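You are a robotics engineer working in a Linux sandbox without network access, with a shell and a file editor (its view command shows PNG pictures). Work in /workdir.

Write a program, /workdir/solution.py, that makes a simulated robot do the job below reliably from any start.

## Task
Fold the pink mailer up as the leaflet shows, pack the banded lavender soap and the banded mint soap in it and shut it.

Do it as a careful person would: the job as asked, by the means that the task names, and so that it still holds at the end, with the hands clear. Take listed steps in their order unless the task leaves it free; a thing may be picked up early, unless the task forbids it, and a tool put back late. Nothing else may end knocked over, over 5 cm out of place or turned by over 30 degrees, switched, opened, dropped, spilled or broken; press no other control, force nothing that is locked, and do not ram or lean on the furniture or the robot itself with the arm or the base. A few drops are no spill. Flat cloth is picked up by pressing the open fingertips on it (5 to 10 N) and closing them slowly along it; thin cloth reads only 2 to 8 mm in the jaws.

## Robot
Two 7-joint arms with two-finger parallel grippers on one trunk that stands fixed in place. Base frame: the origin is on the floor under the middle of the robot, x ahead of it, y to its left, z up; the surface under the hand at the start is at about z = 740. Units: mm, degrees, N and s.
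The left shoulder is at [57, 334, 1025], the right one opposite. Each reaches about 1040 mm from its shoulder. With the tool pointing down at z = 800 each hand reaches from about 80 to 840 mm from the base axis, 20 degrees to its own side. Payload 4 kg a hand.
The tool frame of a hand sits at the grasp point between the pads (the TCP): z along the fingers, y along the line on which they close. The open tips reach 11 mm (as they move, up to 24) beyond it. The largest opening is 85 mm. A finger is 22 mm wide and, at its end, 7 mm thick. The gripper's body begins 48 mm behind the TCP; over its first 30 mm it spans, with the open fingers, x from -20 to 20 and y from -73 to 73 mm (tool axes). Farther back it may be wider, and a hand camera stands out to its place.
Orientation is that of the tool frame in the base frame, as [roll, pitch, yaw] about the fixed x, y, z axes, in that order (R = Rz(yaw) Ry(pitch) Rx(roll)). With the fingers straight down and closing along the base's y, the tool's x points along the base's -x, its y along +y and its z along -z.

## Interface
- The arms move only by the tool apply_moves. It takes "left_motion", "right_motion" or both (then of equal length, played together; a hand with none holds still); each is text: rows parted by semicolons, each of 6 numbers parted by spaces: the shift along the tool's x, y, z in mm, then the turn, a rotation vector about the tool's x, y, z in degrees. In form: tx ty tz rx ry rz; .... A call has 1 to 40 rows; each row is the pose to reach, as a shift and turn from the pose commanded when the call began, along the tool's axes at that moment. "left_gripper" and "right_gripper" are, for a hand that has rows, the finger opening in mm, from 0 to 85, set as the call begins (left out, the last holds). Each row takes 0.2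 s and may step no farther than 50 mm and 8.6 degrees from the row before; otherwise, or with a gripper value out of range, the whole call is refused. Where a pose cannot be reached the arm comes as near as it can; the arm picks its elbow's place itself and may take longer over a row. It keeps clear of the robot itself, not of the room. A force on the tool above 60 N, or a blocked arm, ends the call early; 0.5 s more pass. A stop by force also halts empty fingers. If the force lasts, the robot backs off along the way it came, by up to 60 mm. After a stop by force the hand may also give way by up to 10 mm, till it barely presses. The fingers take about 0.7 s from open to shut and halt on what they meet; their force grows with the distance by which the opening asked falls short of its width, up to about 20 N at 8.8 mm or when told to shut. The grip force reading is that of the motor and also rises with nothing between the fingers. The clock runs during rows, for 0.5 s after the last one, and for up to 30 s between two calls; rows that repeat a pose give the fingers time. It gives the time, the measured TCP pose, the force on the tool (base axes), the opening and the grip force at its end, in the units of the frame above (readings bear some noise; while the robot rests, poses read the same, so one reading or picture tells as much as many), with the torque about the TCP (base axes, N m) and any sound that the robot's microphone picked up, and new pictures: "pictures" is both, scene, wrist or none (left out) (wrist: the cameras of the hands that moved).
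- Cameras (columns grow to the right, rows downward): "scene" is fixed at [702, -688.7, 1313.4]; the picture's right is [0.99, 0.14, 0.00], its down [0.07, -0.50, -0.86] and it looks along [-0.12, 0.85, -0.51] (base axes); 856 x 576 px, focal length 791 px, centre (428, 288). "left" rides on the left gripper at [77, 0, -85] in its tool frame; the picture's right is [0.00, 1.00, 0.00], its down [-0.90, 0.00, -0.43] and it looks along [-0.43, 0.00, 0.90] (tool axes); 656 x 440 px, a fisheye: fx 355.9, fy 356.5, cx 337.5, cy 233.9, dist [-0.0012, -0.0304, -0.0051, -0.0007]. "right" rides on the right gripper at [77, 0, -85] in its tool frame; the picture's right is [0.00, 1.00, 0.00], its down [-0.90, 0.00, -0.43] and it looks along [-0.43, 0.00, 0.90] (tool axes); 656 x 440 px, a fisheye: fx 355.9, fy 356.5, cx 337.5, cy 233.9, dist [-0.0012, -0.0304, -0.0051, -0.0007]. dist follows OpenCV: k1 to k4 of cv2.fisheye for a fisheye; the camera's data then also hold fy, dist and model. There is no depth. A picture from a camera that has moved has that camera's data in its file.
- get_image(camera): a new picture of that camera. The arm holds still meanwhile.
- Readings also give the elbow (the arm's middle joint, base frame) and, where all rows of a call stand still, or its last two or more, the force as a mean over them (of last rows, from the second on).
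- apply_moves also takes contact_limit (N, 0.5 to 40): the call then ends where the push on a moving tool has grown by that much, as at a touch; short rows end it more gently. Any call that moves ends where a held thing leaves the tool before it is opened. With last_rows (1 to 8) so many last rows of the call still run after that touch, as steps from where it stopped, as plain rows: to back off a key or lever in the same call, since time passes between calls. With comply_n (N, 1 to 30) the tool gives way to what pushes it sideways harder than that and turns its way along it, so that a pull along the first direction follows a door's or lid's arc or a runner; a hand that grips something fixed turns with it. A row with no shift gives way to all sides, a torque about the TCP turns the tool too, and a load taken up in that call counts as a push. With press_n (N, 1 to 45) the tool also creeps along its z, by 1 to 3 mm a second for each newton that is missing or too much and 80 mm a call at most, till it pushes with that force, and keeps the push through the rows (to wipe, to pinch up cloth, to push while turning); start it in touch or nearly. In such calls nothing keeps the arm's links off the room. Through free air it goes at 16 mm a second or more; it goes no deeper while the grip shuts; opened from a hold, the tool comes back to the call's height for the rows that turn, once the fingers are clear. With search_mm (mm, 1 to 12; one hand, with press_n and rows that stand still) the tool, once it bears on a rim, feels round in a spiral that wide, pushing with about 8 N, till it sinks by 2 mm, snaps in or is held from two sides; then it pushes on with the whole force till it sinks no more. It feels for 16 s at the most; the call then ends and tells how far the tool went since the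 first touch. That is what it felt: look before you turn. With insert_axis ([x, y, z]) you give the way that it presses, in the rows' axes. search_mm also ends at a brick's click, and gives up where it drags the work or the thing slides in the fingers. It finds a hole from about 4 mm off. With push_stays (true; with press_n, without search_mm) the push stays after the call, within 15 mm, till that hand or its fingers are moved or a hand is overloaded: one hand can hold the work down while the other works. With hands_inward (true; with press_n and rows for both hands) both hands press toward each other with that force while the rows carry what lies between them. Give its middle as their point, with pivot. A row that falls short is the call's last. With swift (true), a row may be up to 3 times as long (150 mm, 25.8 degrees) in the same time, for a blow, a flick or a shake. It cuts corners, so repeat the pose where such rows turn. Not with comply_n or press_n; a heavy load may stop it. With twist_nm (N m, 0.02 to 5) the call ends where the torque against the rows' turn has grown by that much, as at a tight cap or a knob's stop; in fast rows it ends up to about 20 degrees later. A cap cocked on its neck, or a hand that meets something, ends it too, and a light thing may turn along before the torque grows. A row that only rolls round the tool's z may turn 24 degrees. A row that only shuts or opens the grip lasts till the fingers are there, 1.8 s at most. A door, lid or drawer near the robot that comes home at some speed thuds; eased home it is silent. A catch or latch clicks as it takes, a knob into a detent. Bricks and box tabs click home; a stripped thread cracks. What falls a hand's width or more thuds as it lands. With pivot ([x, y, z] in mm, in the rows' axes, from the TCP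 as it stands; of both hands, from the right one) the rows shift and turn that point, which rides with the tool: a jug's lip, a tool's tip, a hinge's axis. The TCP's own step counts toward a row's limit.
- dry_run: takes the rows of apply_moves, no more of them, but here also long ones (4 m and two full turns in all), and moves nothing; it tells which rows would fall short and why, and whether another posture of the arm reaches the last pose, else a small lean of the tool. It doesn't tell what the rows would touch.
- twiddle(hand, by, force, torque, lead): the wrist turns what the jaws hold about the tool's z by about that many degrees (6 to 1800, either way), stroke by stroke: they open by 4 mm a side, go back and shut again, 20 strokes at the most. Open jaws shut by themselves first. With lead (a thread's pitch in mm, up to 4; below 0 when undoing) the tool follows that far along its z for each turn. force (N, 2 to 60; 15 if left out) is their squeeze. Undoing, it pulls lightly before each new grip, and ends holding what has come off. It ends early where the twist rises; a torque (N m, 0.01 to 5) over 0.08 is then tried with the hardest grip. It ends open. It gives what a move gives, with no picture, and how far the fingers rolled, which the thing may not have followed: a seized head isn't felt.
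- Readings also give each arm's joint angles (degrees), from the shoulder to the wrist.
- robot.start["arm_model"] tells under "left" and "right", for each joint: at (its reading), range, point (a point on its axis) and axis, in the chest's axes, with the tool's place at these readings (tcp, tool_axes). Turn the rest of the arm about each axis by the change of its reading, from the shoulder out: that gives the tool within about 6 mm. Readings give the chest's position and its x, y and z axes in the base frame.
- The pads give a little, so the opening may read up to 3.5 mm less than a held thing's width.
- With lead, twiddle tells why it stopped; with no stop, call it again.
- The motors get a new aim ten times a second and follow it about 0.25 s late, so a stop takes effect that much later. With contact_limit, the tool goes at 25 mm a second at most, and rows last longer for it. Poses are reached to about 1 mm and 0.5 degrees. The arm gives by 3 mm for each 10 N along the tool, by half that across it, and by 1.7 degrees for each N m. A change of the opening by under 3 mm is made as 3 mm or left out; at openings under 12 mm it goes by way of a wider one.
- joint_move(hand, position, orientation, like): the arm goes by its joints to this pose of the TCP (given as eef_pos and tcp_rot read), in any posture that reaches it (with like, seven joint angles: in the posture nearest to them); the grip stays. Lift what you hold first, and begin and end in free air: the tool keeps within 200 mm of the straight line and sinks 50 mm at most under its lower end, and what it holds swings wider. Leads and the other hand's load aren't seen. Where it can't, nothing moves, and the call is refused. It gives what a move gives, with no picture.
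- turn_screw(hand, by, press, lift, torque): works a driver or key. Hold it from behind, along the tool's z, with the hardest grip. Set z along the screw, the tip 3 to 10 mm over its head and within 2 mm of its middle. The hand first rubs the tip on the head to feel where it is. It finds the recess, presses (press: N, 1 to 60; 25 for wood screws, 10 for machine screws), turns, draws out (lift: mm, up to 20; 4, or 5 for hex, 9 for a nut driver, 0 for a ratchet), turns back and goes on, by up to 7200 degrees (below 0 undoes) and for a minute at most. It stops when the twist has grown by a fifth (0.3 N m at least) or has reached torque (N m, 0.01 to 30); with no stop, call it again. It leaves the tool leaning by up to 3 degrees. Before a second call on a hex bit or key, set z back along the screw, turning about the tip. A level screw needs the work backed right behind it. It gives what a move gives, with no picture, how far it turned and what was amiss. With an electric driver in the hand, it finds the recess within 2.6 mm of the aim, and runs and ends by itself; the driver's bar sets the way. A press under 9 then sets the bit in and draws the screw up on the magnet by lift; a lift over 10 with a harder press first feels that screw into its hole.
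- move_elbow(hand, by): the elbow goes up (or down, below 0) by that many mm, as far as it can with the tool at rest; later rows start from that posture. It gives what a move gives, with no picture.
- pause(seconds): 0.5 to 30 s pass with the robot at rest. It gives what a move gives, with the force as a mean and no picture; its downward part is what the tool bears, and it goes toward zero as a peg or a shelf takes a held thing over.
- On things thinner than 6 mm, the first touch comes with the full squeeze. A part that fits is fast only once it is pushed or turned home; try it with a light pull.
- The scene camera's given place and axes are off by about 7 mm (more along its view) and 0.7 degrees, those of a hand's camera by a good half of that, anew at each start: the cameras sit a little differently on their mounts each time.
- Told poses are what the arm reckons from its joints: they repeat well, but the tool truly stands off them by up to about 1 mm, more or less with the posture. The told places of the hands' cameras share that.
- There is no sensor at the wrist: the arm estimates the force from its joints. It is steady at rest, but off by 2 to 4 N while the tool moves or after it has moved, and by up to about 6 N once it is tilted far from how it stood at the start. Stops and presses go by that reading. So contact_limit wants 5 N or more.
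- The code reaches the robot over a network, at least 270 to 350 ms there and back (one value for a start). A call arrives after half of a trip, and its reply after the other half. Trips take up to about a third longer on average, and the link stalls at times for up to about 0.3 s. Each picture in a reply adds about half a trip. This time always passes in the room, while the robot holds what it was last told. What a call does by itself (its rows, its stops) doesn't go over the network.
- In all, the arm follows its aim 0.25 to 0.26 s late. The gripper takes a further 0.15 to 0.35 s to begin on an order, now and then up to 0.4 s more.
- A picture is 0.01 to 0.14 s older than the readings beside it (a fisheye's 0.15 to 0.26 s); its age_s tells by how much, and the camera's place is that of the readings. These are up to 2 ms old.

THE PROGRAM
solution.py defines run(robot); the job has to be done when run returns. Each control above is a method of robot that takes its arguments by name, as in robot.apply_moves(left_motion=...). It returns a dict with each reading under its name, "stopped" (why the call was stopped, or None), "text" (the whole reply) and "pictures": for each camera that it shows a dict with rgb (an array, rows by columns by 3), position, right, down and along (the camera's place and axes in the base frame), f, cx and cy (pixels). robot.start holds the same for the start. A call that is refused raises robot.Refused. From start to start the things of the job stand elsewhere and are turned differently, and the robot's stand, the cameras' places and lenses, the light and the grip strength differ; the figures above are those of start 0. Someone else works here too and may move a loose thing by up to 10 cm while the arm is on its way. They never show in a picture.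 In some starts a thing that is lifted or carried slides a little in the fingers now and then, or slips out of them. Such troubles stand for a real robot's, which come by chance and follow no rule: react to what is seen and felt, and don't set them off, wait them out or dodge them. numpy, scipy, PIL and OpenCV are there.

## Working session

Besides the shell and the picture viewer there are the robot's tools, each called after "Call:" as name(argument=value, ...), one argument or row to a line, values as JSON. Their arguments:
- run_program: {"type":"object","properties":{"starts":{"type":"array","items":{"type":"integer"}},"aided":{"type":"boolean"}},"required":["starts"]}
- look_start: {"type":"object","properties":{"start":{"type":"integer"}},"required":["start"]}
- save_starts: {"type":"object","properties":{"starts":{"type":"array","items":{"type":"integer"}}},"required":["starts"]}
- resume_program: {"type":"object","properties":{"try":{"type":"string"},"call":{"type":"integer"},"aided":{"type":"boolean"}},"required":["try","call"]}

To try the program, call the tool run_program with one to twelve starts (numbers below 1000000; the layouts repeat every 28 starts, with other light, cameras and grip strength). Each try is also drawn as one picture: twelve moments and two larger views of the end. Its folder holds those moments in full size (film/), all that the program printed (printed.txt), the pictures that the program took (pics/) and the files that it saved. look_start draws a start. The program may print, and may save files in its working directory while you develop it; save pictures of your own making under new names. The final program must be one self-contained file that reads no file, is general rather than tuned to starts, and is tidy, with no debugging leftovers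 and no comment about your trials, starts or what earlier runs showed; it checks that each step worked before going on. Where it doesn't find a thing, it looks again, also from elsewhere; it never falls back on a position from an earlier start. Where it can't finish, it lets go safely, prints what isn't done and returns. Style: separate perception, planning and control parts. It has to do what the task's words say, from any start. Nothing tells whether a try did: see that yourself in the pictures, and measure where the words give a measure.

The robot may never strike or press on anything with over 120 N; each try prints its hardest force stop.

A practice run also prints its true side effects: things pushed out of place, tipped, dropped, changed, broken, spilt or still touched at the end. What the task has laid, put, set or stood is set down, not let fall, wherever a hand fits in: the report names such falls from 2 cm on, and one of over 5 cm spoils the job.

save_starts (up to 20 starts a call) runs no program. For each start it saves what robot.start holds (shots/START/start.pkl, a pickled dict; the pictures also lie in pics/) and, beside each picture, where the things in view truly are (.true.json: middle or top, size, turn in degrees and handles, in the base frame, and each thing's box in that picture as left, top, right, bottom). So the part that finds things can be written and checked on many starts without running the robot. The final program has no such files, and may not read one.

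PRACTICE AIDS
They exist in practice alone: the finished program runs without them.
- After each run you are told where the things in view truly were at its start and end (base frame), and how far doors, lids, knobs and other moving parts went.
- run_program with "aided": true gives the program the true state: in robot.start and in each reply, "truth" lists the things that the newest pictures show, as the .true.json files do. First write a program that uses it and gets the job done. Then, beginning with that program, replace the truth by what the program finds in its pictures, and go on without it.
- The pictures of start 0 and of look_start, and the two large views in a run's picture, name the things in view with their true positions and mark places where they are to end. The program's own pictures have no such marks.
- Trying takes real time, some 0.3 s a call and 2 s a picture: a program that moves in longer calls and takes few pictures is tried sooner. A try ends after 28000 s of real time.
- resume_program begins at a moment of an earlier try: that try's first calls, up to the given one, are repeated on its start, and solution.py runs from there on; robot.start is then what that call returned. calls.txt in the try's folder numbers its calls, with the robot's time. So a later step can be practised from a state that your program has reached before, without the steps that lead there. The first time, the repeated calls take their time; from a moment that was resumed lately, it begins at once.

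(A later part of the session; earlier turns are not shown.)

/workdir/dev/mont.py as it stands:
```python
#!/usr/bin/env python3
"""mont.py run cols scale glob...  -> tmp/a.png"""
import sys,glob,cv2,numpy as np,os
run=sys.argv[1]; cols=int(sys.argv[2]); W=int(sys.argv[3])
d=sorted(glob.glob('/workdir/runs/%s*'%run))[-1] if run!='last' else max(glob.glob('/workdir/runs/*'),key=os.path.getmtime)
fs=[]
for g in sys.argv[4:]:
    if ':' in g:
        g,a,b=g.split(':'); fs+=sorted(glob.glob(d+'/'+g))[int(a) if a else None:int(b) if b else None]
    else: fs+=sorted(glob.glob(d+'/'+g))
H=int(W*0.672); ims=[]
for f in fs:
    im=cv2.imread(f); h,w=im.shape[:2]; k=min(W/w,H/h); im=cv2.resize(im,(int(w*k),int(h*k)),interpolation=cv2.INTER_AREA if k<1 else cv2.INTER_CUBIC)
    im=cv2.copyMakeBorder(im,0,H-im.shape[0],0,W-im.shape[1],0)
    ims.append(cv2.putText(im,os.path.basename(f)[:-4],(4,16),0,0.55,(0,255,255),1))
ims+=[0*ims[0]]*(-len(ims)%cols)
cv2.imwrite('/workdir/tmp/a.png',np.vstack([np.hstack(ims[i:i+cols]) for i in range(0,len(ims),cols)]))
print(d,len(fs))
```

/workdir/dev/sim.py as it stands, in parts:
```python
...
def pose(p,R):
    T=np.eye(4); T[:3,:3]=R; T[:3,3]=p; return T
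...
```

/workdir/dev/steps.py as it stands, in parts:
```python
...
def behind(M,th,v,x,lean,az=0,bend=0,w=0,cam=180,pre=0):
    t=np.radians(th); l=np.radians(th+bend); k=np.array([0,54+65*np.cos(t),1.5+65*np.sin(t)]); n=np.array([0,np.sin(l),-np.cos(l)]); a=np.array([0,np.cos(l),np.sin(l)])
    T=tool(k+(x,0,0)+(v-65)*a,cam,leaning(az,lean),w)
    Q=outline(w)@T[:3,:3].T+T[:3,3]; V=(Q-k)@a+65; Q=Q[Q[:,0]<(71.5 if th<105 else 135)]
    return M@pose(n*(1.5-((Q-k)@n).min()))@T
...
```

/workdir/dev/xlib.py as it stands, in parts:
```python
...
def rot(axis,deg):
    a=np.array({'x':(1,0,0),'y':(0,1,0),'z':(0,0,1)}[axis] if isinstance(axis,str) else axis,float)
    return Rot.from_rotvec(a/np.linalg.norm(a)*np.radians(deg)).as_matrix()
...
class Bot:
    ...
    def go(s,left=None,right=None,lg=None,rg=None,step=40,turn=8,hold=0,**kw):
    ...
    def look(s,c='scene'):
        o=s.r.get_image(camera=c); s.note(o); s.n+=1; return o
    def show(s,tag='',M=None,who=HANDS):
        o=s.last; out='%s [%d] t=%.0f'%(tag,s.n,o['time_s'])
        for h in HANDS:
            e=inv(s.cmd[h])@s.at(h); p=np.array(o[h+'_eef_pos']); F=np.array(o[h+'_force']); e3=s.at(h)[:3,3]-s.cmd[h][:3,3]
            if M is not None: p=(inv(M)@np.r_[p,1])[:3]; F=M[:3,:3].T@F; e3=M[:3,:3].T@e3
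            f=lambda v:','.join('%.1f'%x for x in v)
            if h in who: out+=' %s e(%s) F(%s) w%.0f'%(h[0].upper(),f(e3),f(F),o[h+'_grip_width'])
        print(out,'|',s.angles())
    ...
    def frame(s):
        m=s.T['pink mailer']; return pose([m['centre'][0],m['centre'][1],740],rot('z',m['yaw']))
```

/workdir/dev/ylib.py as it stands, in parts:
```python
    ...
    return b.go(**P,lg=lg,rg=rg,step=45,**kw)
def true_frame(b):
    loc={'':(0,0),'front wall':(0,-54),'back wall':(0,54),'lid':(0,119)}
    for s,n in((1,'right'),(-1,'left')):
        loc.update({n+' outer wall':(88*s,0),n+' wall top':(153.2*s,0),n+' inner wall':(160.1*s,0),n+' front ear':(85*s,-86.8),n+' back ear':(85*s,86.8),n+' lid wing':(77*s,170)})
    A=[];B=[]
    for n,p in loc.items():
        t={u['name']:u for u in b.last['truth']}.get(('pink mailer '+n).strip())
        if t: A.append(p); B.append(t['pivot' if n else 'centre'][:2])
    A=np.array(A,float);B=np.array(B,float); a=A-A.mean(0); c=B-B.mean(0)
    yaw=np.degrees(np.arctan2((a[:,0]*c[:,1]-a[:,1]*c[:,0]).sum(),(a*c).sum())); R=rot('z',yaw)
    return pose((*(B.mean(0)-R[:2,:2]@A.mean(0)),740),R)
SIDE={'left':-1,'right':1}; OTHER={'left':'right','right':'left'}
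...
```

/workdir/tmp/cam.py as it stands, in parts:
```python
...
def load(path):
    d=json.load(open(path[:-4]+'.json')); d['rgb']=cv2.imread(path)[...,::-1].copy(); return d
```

Call:
resume_program(
  try="020_start22",
  call=25,
  aided=true,
)

```text
start 22: the program ran to its end; ended at 235 s after 77 calls; force stops 0; side effects: none; picture: runs/025_start22/film.png
truly, at the start (base frame, mm): pink mailer middle [391.0, 85.0, 741.0], turned -86.0 degrees; banded lavender soap middle [627.0, 276.0, 749.0], turned -74.0 degrees; pink mailer inside top [395.0, 85.0, 743.0], turned -86.0 degrees; banded mint soap middle [683.0, -276.0, 749.0], turned 19.0 degrees; clamp bar middle [357.0, -620.0, 747.0], turned -89.0 degrees; clamp bar middle [292.0, -620.0, 747.0], turned -91.0 degrees; pink mailer left back ear middle [468.0, 200.0, 741.0], turned to 0.0 degrees (shut 90.0, open 0.0); pink mailer left inner wall middle [376.0, 276.0, 741.0], turned to 0.0 degrees (shut 90.0, open 0.0); pink mailer left wall top middle [379.0, 241.0, 741.0], turned to 0.0 degrees (shut 90.0, open 0.0); pink mailer left outer wall middle [382.0, 205.0, 741.0], turned to -0.0 degrees (shut 90.0, open 0.0); pink mailer left lid wing middle [554.0, 199.0, 741.0], turned to 0.0 degrees (shut 90.0, open 0.0); long mould wall middle [485.0, -445.0, 761.0], turned 180.0 degrees; mould base middle [500.0, -620.0, 783.0], turned -90.0 degrees; short mould wall middle [365.0, -337.0, 761.0], turned 180.0 degrees; pink mailer back wall middle [478.0, 92.0, 741.0], turned to -0.0 degrees (shut 90.0, open 0.0); long mould wall middle [485.0, -393.0, 761.0], turned 180.0 degrees
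truly, at the end (base frame, mm): pink mailer middle [492.0, 39.0, 741.0], turned -90.0 degrees; banded lavender soap middle [627.0, 276.0, 749.0], turned -74.0 degrees; pink mailer inside top [496.0, 39.0, 743.0], turned -90.0 degrees; banded mint soap middle [683.0, -276.0, 749.0], turned 19.0 degrees; pink mailer right front ear middle [447.0, -50.0, 779.0], turned to 79.4 degrees (shut 90.0, open 0.0); pink mailer left front ear middle [449.0, 126.0, 779.0], turned to 85.9 degrees (shut 90.0, open 0.0); pink mailer front wall middle [426.0, 40.0, 771.0], turned to 68.4 degrees (shut 90.0, open 0.0); pink mailer right back ear middle [536.0, -53.0, 779.0], turned to 73.5 degrees (shut 90.0, open 0.0); pink mailer back wall middle [558.0, 39.0, 772.0], turned to 66.7 degrees (shut 90.0, open 0.0); pink mailer lid middle [592.0, 38.0, 849.0], turned to 0.0 degrees (shut 90.0, open 0.0); pink mailer right lid wing middle [591.0, -63.0, 849.0], turned to 0.0 degrees (shut 90.0, open 0.0); pink mailer left wall top middle [493.0, 196.0, 742.0], turned to -0.8 degrees (shut 90.0, open 0.0); pink mailer left outer wall middle [492.0, 160.0, 742.0], turned to 0.4 degrees (shut 90.0, open 0.0); pink mailer left back ear middle [538.0, 132.0, 779.0], turned to 70.0 degrees (shut 90.0, open 0.0); pink mailer right outer wall middle [491.0, -82.0, 742.0], turned to 0.2 degrees (shut 90.0, open 0.0); pink mailer left inner wall middle [493.0, 231.0, 742.0], turned to 0.7 degrees (shut 90.0, open 0.0)
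truly, parts that move: pink mailer left back ear turns from 90 (shut) to 0 (open) degrees: 0 at the start, -7 to 135.6 on the way, 70 at the end; pink mailer left inner wall turns from 90 (shut) to 0 (open) degrees: 0 at the start, 0 to 1.1 on the way, 0.7 at the end; pink mailer left wall top turns from 90 (shut) to 0 (open) degrees: 0 at the start, -0.9 to 0 on the way, -0.8 at the end; pink mailer left outer wall turns from 90 (shut) to 0 (open) degrees: -0 at the start, -0 to 0.6 on the way, 0.4 at the end; pink mailer left lid wing turns from 90 (shut) to 0 (open) degrees: 0 at the start, 0 to 0 on the way, 0 at the end; pink mailer back wall turns from 90 (shut) to 0 (open) degrees: -0 at the start, -0 to 140.6 on the way, 66.7 at the end; pink mailer front wall turns from 90 (shut) to 0 (open) degrees: 84.9 at the start, 55.4 to 89.8 on the way, 68.4 at the end; pink mailer right front ear turns from 90 (shut) to 0 (open) degrees: -6.5 at the start, -6.5 to 149.1 on the way, 79.4 at the end
hold [6] t=87 L e(-0.5,-0.1,11.3) F(-3.8,-1.9,28.7) w0 R e(0.3,0.1,0.5) F(-0.5,0.8,1.0) w12 | 394,84,741 y-85 t0 FW=85 LFE=-6 RFE=-6
pre [7] t=89 R e(3.5,0.8,0.5) F(2.2,2.9,1.9) w13 | 394,84,741 y-84 t0 FW=85 LFE=-6 RFE=-6
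B [8] t=91 R e(3.3,0.6,-0.8) F(4.0,1.6,0.8) w12 | 394,84,741 y-84 t0 FW=85 LFE=-6 RFE=-6
*under [9] t=94 R e(-0.0,0.4,-0.2) F(1.6,1.2,0.6) w13 | 395,84,741 y-83 t0 BW=6 FW=85 LFE=-6 L=4 RFE=-6
*70 [12] t=97 R e(0.6,-0.0,-0.3) F(0.9,1.1,3.1) w0 | 395,84,741 y-83 t0 BW=67 FW=85 LFE=-6 L=10 RFE=-6 TF=2
rel [14] t=100 R e(0.3,0.6,-0.3) F(1.6,2.9,4.3) w0 | 395,84,741 y-83 t0 BW=27 FW=85 LFE=-6 RFE=-6 TF=1
hold [17] t=107 L e(0.6,0.1,9.8) F(0.7,-0.7,31.2) w74 R e(0.9,0.5,-0.5) F(0.9,2.6,3.8) w0 | 395,84,742 y-83 t0 BW=27? FW=85 LFE=-6 RFE=-6? TF=1
*110 [19] t=110 L e(0.5,-0.1,9.9) F(0.7,-1.3,30.6) w74 R e(1.0,0.8,-0.8) F(1.2,0.6,2.2) w0 | 395,84,742 y-83 t0 BW=107 FW=85? LBE=-2 LFE=-6 LIW=1 L=8 RFE=-6
126 [21] t=112 R e(0.8,1.7,0.3) F(-0.6,1.9,3.5) w0 | 395,84,741 y-83 t0 BW=122 FW=85 LBE=-1 LFE=-6 LIW=1 L=3 RFE=-6?
*147 [23] t=114 L e(0.5,-0.1,9.9) F(0.5,-1.2,30.2) w74 R e(2.6,6.2,6.6) F(6.2,6.2,13.6) w0 | 395,84,741 y-83 t0 BW=141 FW=85 LBE=-7 LFE=-6 LIW=1 L=2 RBE=-7 RFE=-6?
rel [25] t=120 R e(-0.2,0.4,0.3) F(2.0,0.5,0.5) w0 | 395,84,742 y-83 t0 BW=72 FW=85 LBE=-1 LFE=-6 LIW=1 L=1 RBE=-1 RFE=-6?
  (left the tool)
grip [36] t=144 R e(-2.4,4.9,8.8) F(1.4,4.9,14.6) w3 | 375,88,742 y-78 t0 BW=65 FW=86 LBE=-1 LFE=-6 RBE=-1 RFE=-6
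*set [38] t=147 R e(-0.2,0.9,8.6) F(2.8,-2.5,20.2) w3 | 490,39,742 y-90 t0 BW=65 FW=87 LBE=-1 LFE=-6 RBE=-1 RFE=-6
*ear [50] t=180 R e(0.0,-0.3,0.3) F(0.3,-0.8,1.9) w0 | 491,39,741 y-90 t0 BW=72 FW=85 LBE=-1 LFE=-6 RBE=139 RFE=-6
rel [52] t=184 R e(1.0,0.2,-0.3) F(0.1,1.9,2.4) w0 | 491,39,741 y-90 t0 BW=68 FW=85 LBE=-1 LFE=-6 RBE=74 RFE=-6
*ear [55] t=190 R e(-0.2,0.3,-0.0) F(1.5,1.1,3.0) w0 | 491,39,741 y-90 t0 BW=68 FW=73 LBE=-1 LFE=-6 RBE=74 RFE=149
rel [57] t=194 R e(-0.4,-0.5,0.4) F(-0.4,1.3,1.2) w0 | 491,39,741 y-90 t0 BW=68 FW=71 LBE=-1 LFE=-6 RBE=74 RFE=80
*ear [68] t=217 L e(0.4,-0.4,0.1) F(-0.1,-1.8,1.5) w0 | 491,39,741 y-90 t0 BW=67 FW=71 LBE=136 LFE=-6 RBE=74 RFE=80
rel [70] t=221 L e(-0.0,0.0,0.1) F(0.3,-1.4,-0.2) w0 | 491,39,741 y-90 t0 BW=67 FW=72 LBE=70 LFE=-6 RBE=74 RFE=80
*ear [73] t=229 L e(-0.1,0.2,-0.1) F(1.1,0.8,-0.2) w0 | 492,39,741 y-90 t0 BW=67 FW=68 LBE=70 LFE=157 RBE=74 RFE=80
rel [75] t=232 L e(-1.0,0.0,0.0) F(0.1,-0.3,-0.6) w0 | 492,39,741 y-90 t0 BW=67 FW=68 LBE=70 LFE=86 RBE=74 RFE=79
```

```bash
cd /workdir && sed -n '50,66p' runs/025_start22/calls.txt | tr '\n' ';'; python3 - <<'E'
import pickle,numpy as np
np.set_printoptions(precision=1,suppress=True,linewidth=200)
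L=pickle.load(open('/workdir/runs/025_start22/log.pkl','rb'))
for c,r,o in L:
    if 113<o['time_s']<150:
        T={t['name']:t for t in o['truth']}
        print(o['time_s'],{h:r[h][-1][:3,3] for h in r},[ (np.array(o[h+'_eef_pos']),np.array(o[h+'_force']),o[h+'_grip_width']) for h in r],T.get('pink mailer',{}).get('centre'),T.get('pink mailer back wall',{}).get('now'),o['stopped'])
E
ls runs/025_start22/pics | grep png | tr '\n' ' '; python3 dev/mont.py 025 3 520 'pics/*scene.png:6:12'
```

```text
50 120.6 s get_image;51 122.1 s apply_moves;52 123.1 s apply_moves;53 125.2 s apply_moves;54 130.6 s joint_move;55 131.6 s apply_moves;56 132.0 s get_image;57 134.1 s apply_moves;58 138.7 s joint_move;59 140.3 s apply_moves;60 141.8 s apply_moves;61 144.1 s apply_moves;62 147.0 s apply_moves;63 147.3 s get_image;64 150.1 s apply_moves;65 151.4 s apply_moves;66 151.7 s get_image;114.5 {'right': array([411.8,  76.7, 789.8])} [(array([418.2,  74.7, 796.4]), array([ 6.8, -5.6, 13.6]), 0.0)] [395.0, 84.0, 741.0] 139.8 None
120.2 {'right': array([541.1, -40.7, 942. ])} [(array([541.5, -40.4, 942.3]), array([ 0.7, -1.9,  0.5]), 0.0)] [395.0, 84.0, 742.0] 72.5 None
122.1 {'left': array([381.9, 257.5, 774.9])} [(array([381.5, 257.6, 774.7]), array([-1. , -1.1,  0.2]), 60.7)] [395.0, 84.0, 742.0] 72.4 stopped in row 2 (left hand): the held thing left the tool; the commanded pose is now the measured one
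123.1 {'left': array([381.9, 257.5, 774.9])} [(array([381.4, 257.6, 774.9]), array([-1. , -1.2,  0.2]), 69.9)] [395.0, 84.0, 742.0] 72.4 None
125.2 {'left': array([381.9, 257.5, 980. ])} [(array([381.8, 258. , 979.9]), array([-0.2, -1.1,  0.3]), 69.9)] [395.0, 84.0, 742.0] 72.4 None
131.6 {'left': array([ 420. ,  400. , 1024.2])} [(array([ 419.9,  399.5, 1024.2]), array([-0.7, -0.5,  0.1]), 69.9)] [395.0, 84.0, 742.0] 72.4 None
134.1 {'right': array([ 541.1,  -40.7, 1030. ])} [(array([ 542.3,  -41.7, 1030.2]), array([-1.1, -1.9,  1.4]), 0.0)] [395.0, 84.0, 742.0] 72.4 None
140.3 {'right': array([314.7,  62.8, 858.5])} [(array([314.6,  62.5, 857.5]), array([ 2.1,  1.1, -0.2]), 35.9)] [395.0, 84.0, 742.0] 72.4 None
141.8 {'right': array([314.7,  62.8, 788.5])} [(array([315.2,  62.7, 788.5]), array([0.5, 1.8, 5.1]), 38.1)] [399.0, 84.0, 749.0] 69.9 None
144.1 {'right': array([314.7,  62.8, 788.5])} [(array([318.9,  66.3, 797.3]), array([ 5.1, -0.2, 14.6]), 3.0)] [375.0, 88.0, 742.0] 65.3 None
147.0 {'right': array([431.7,  30. , 788.5])} [(array([432.5,  30.4, 797.1]), array([-1.8, -3.3, 20.2]), 3.0)] [490.0, 39.0, 742.0] 65.1 None
036_scene.png 037_scene.png 052_scene.png 054_scene.png 060_scene.png 062_scene.png 064_scene.png 066_scene.png 073_scene.png 081_scene.png 084_scene.png 096_scene.png 098_scene.png 101_scene.png 103_scene.png 105_scene.png 115_scene.png 117_scene.png 120_scene.png 122_scene.png 124_scene.png /workdir/runs/025_start22 6
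```

View /workdir/tmp/a.png

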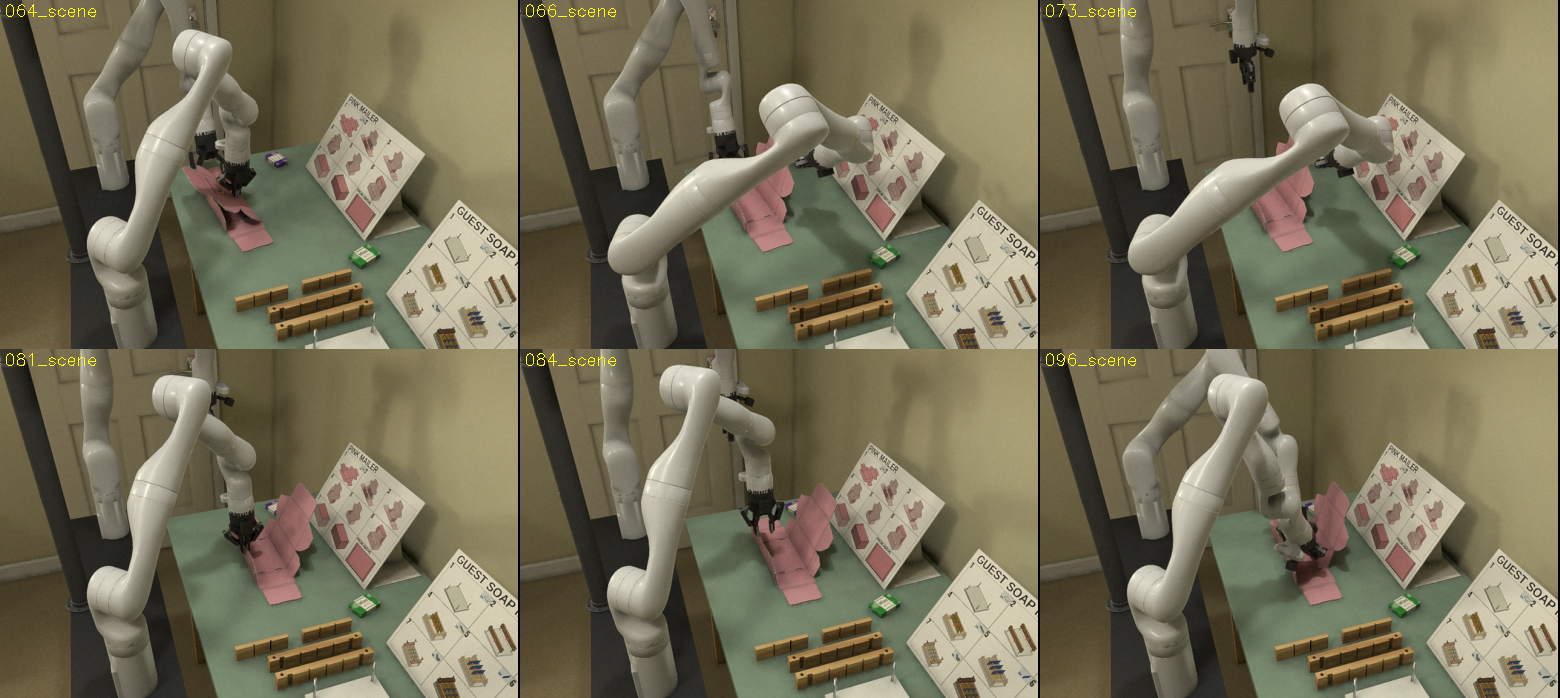

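```bash
cd /workdir && tail -8 runs/020_start22/printed.txt | cut -c1-150; grep -h "front wall" runs/020_start22/printed.txt | head -2; sed -n '44,50p' runs/025_start22/calls.txt | tr '\n' ';'; python3 - <<'E'
s=open('/workdir/dev/ylib.py').read()
a=s.index('def true_frame'); e=s.index('SIDE=')
s=s[:a]+'''def true_frame(b):
    loc={'':(0,0),'front wall':(0,-54),'back wall':(0,54),'right outer wall':(88,0),'left outer wall':(-88,0)}
    A=[];B=[]; new={u['name']:u for u in b.last['truth']}
    for n,p in loc.items():
        t=new.get(('pink mailer '+n).strip())
        if t: A.append(p); B.append(t['pivot' if n else 'centre'][:2])
    if len(A)<2: print('  few pivots'); return b.frame()
    A=np.array(A,float);B=np.array(B,float); a=A-A.mean(0); c=B-B.mean(0)
    yaw=np.degrees(np.arctan2((a[:,0]*c[:,1]-a[:,1]*c[:,0]).sum(),(a*c).sum())); R=rot('z',yaw)
    return pose((*(B.mean(0)-R[:2,:2]@A.mean(0)),740),R)
'''+s[e:]
open('/workdir/dev/ylib.py','w').write(s)
E
cat >> dev/steps.py <<'E'
def lawtest(b):
    M=pose((395,84,740),rot('z',-84)); R_=('right',)
    P=lambda th,v=186,x=60,lean=50,az=0,bend=6:behind(M,th,v,x,lean,az,bend)
    path=[(110,175,55,45,28,6),(115,140,50,42,32,6),(120,105,45,36,35,4),(126,75,40,28,35,2),(134,55,30,20,30,0),(141,50,10,12,0,0),(150,48,5,10,0,0)]
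    down=[P(70),P(80),P(90),P(100,183,58,48,15)]+[P(*p) for p in path]
    for top,dwell,v in((157,20,48),(157,0,48),(170,0,48)):
        if dwell==0: b.go(right=down[1:])
        b.go(right=P(top,v,5,10,0,0),hold=1,step=5); b.look(); b.show('push',M,R_)
        if dwell: b.r.pause(seconds=dwell); b.look(); b.show('dwelt',M,R_)
        b.go(right=down[::-1]); b.look(); b.show('rel',M,R_)
E
./m "lawtest(b)"
```

```text
push 135 [15] t=45 L e(0.2,0.3,9.2) F(-2.8,-1.7,23.5) w0 R e(-0.0,-0.3,1.4) F(-0.4,-0.1,2.8) w20 | 394,84,741 y-85 t0 FW=131
*push 142 [16] t=48 L e(0.2,0.3,9.2) F(-2.7,-1.6,23.4) w0 R e(0.1,-1.0,2.4) F(-0.6,-0.6,6.1) w20 | 394,84,741 y-85 t0 FW=137 LFE=-4 RFE=-4
push 150 [17] t=51 L e(0.3,0.4,9.2) F(-2.7,-1.3,23.3) w0 R e(-0.2,-1.6,4.4) F(0.7,-1.9,9.9) w20 | 394,84,741 y-85 t0 FW=143 LFE=-16 RFE=-16
rel [19] t=54 R e(0.4,-0.4,0.8) F(0.1,0.4,0.9) w20 | 394,84,741 y-85 t0 FW=82 LFE=-3 RFE=-3
again [20] t=56 R e(-0.4,-1.5,4.0) F(1.4,-3.1,9.9) w20 | 394,84,741 y-85 t0 FW=143 LFE=-16 RFE=-16
rel [21] t=59 R e(0.3,-0.4,0.2) F(0.0,0.6,1.7) w20 | 394,84,741 y-85 t0 FW=83 LFE=-4 RFE=-4
again [22] t=65 R e(-0.5,-1.8,3.5) F(0.4,-3.3,7.6) w20 | 394,84,741 y-85 t0 FW=143 LFE=-18 RFE=-18
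rel [23] t=68 R e(-0.1,-0.6,0.1) F(-0.2,0.1,1.4) w20 | 394,84,741 y-85 t0 FW=85 LFE=-6 RFE=-6
44 110.1 s get_image;45 111.8 s apply_moves;46 112.1 s get_image;47 114.5 s apply_moves;48 114.9 s get_image;49 120.2 s apply_moves;50 120.6 s get_image;
```

Call:
resume_program(
  try="025_start22",
  call=48,
  aided=true,
)

```text
start 22: the program ran to its end; ended at 164 s after 16 calls; force stops 0; side effects: mailer left inner is still touched; picture: runs/026_start22/film.png
truly, at the start (base frame, mm): pink mailer middle [391.0, 85.0, 741.0], turned -86.0 degrees; banded lavender soap middle [627.0, 276.0, 749.0], turned -74.0 degrees; pink mailer inside top [395.0, 85.0, 743.0], turned -86.0 degrees; banded mint soap middle [683.0, -276.0, 749.0], turned 19.0 degrees; clamp bar middle [357.0, -620.0, 747.0], turned -89.0 degrees; clamp bar middle [292.0, -620.0, 747.0], turned -91.0 degrees; pink mailer left back ear middle [468.0, 200.0, 741.0], turned to 0.0 degrees (shut 90.0, open 0.0); pink mailer left inner wall middle [376.0, 276.0, 741.0], turned to 0.0 degrees (shut 90.0, open 0.0); pink mailer left wall top middle [379.0, 241.0, 741.0], turned to 0.0 degrees (shut 90.0, open 0.0); pink mailer left outer wall middle [382.0, 205.0, 741.0], turned to -0.0 degrees (shut 90.0, open 0.0); pink mailer left lid wing middle [554.0, 199.0, 741.0], turned to 0.0 degrees (shut 90.0, open 0.0); long mould wall middle [485.0, -445.0, 761.0], turned 180.0 degrees; mould base middle [500.0, -620.0, 783.0], turned -90.0 degrees; short mould wall middle [365.0, -337.0, 761.0], turned 180.0 degrees; pink mailer back wall middle [478.0, 92.0, 741.0], turned to -0.0 degrees (shut 90.0, open 0.0); long mould wall middle [485.0, -393.0, 761.0], turned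 180.0 degrees
truly, at the end (base frame, mm): pink mailer middle [392.0, 84.0, 742.0], turned -84.0 degrees; banded lavender soap middle [627.0, 276.0, 749.0], turned -74.0 degrees; pink mailer inside top [396.0, 85.0, 743.0], turned -84.0 degrees; banded mint soap middle [683.0, -276.0, 749.0], turned 19.0 degrees; pink mailer left wall top middle [375.0, 240.0, 741.0], turned to -1.0 degrees (shut 90.0, open 0.0); pink mailer left inner wall middle [372.0, 275.0, 741.0], turned to 1.1 degrees (shut 90.0, open 0.0); pink mailer left outer wall middle [379.0, 205.0, 741.0], turned to -0.0 degrees (shut 90.0, open 0.0); pink mailer left back ear middle [442.0, 198.0, 773.0], turned to -20.0 degrees (shut 90.0, open 0.0); pink mailer right lid wing middle [456.0, -10.0, 859.0], turned to 0.0 degrees (shut 90.0, open 0.0); pink mailer left front ear middle [318.0, 185.0, 771.0], turned to -6.4 degrees (shut 90.0, open 0.0); pink mailer tuck flap middle [443.0, 90.0, 940.0], turned to -0.4 degrees (shut 90.0, open 0.0); pink mailer lid middle [445.0, 90.0, 859.0], turned to 0.6 degrees (shut 90.0, open 0.0); pink mailer left lid wing middle [434.0, 190.0, 859.0], turned to 0.0 degrees (shut 90.0, open 0.0); pink mailer right back ear middle [466.0, -16.0, 773.0], turned to -20.0 degrees (shut 90.0, open 0.0); pink mailer back wall middle [446.0, 90.0, 774.0], turned to 90.4 degrees (shut 90.0, open 0.0); pink mailer front wall middle [332.0, 78.0, 773.0], turned to 77.3 degrees (shut 90.0, open 0.0)
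truly, parts that move: pink mailer left back ear turns from 90 (shut) to 0 (open) degrees: 0 at the start, -37.2 to 0 on the way, -20 at the end; pink mailer left inner wall turns from 90 (shut) to 0 (open) degrees: 0 at the start, 0 to 1.1 on the way, 1.1 at the end; pink mailer left wall top turns from 90 (shut) to 0 (open) degrees: 0 at the start, -1 to 0 on the way, -1 at the end; pink mailer left outer wall turns from 90 (shut) to 0 (open) degrees: -0 at the start, -0 to 0.1 on the way, -0 at the end; pink mailer left lid wing turns from 90 (shut) to 0 (open) degrees: 0 at the start, 0 to 0 on the way, 0 at the end; pink mailer back wall turns from 90 (shut) to 0 (open) degrees: -0 at the start, -0 to 151.2 on the way, 90.4 at the end; pink mailer front wall turns from 90 (shut) to 0 (open) degrees: 84.9 at the start, 77.3 to 84.9 on the way, 77.3 at the end; pink mailer right front ear turns from 90 (shut) to 0 (open) degrees: -6.5 at the start, -6.5 to -6.4 on the way, -6.4 at the end
push [2] t=117 R e(0.5,4.8,3.1) F(7.4,11.8,14.7) w0 | 393,84,741 y-84 t0 BW=145 FW=85 LBE=-18 LFE=-6 LIW=1 LWT=-1 RBE=-18
dwelt [3] t=117 R e(0.5,4.8,3.1) F(7.4,11.8,14.7) w0 | 392,84,741 y-84 t0 BW=150 FW=82 LBE=-37 LFE=-6 LIW=1 LWT=-1 RBE=-37
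rel [5] t=142 R e(-1.7,-3.6,-8.1) F(0.7,-0.2,2.2) w0 | 392,84,742 y-84 t0 BW=90 FW=82 LBE=-19 LFE=-6 LIW=1 LWT=-1 RBE=-19
push [8] t=148 R e(-0.2,1.5,1.5) F(4.8,7.2,13.9) w0 | 392,84,741 y-84 t0 BW=149 FW=82 LBE=-29 LFE=-6 LIW=1 LWT=-1 L=2 RBE=-29
rel [10] t=153 R e(-1.9,-4.3,-6.3) F(3.8,0.6,2.8) w0 | 392,84,742 y-84 t0 BW=90 FW=82 LBE=-19 LFE=-6 LIW=1 LWT=-1 RBE=-19
push [13] t=159 R e(-0.3,4.6,11.6) F(9.1,8.1,29.7) w0 | 392,84,741 y-84 t0 BW=151 FW=81 LBE=-36 LFE=-6 LIW=1 LWT=-1 L=-1 RBE=-36
rel [15] t=164 R e(-1.9,-3.7,-7.2) F(1.7,1.4,2.5) w0 | 392,84,742 y-84 t0 BW=90 FW=77 LBE=-20 LFE=-6 LIW=1 LWT=-1 RBE=-20
```

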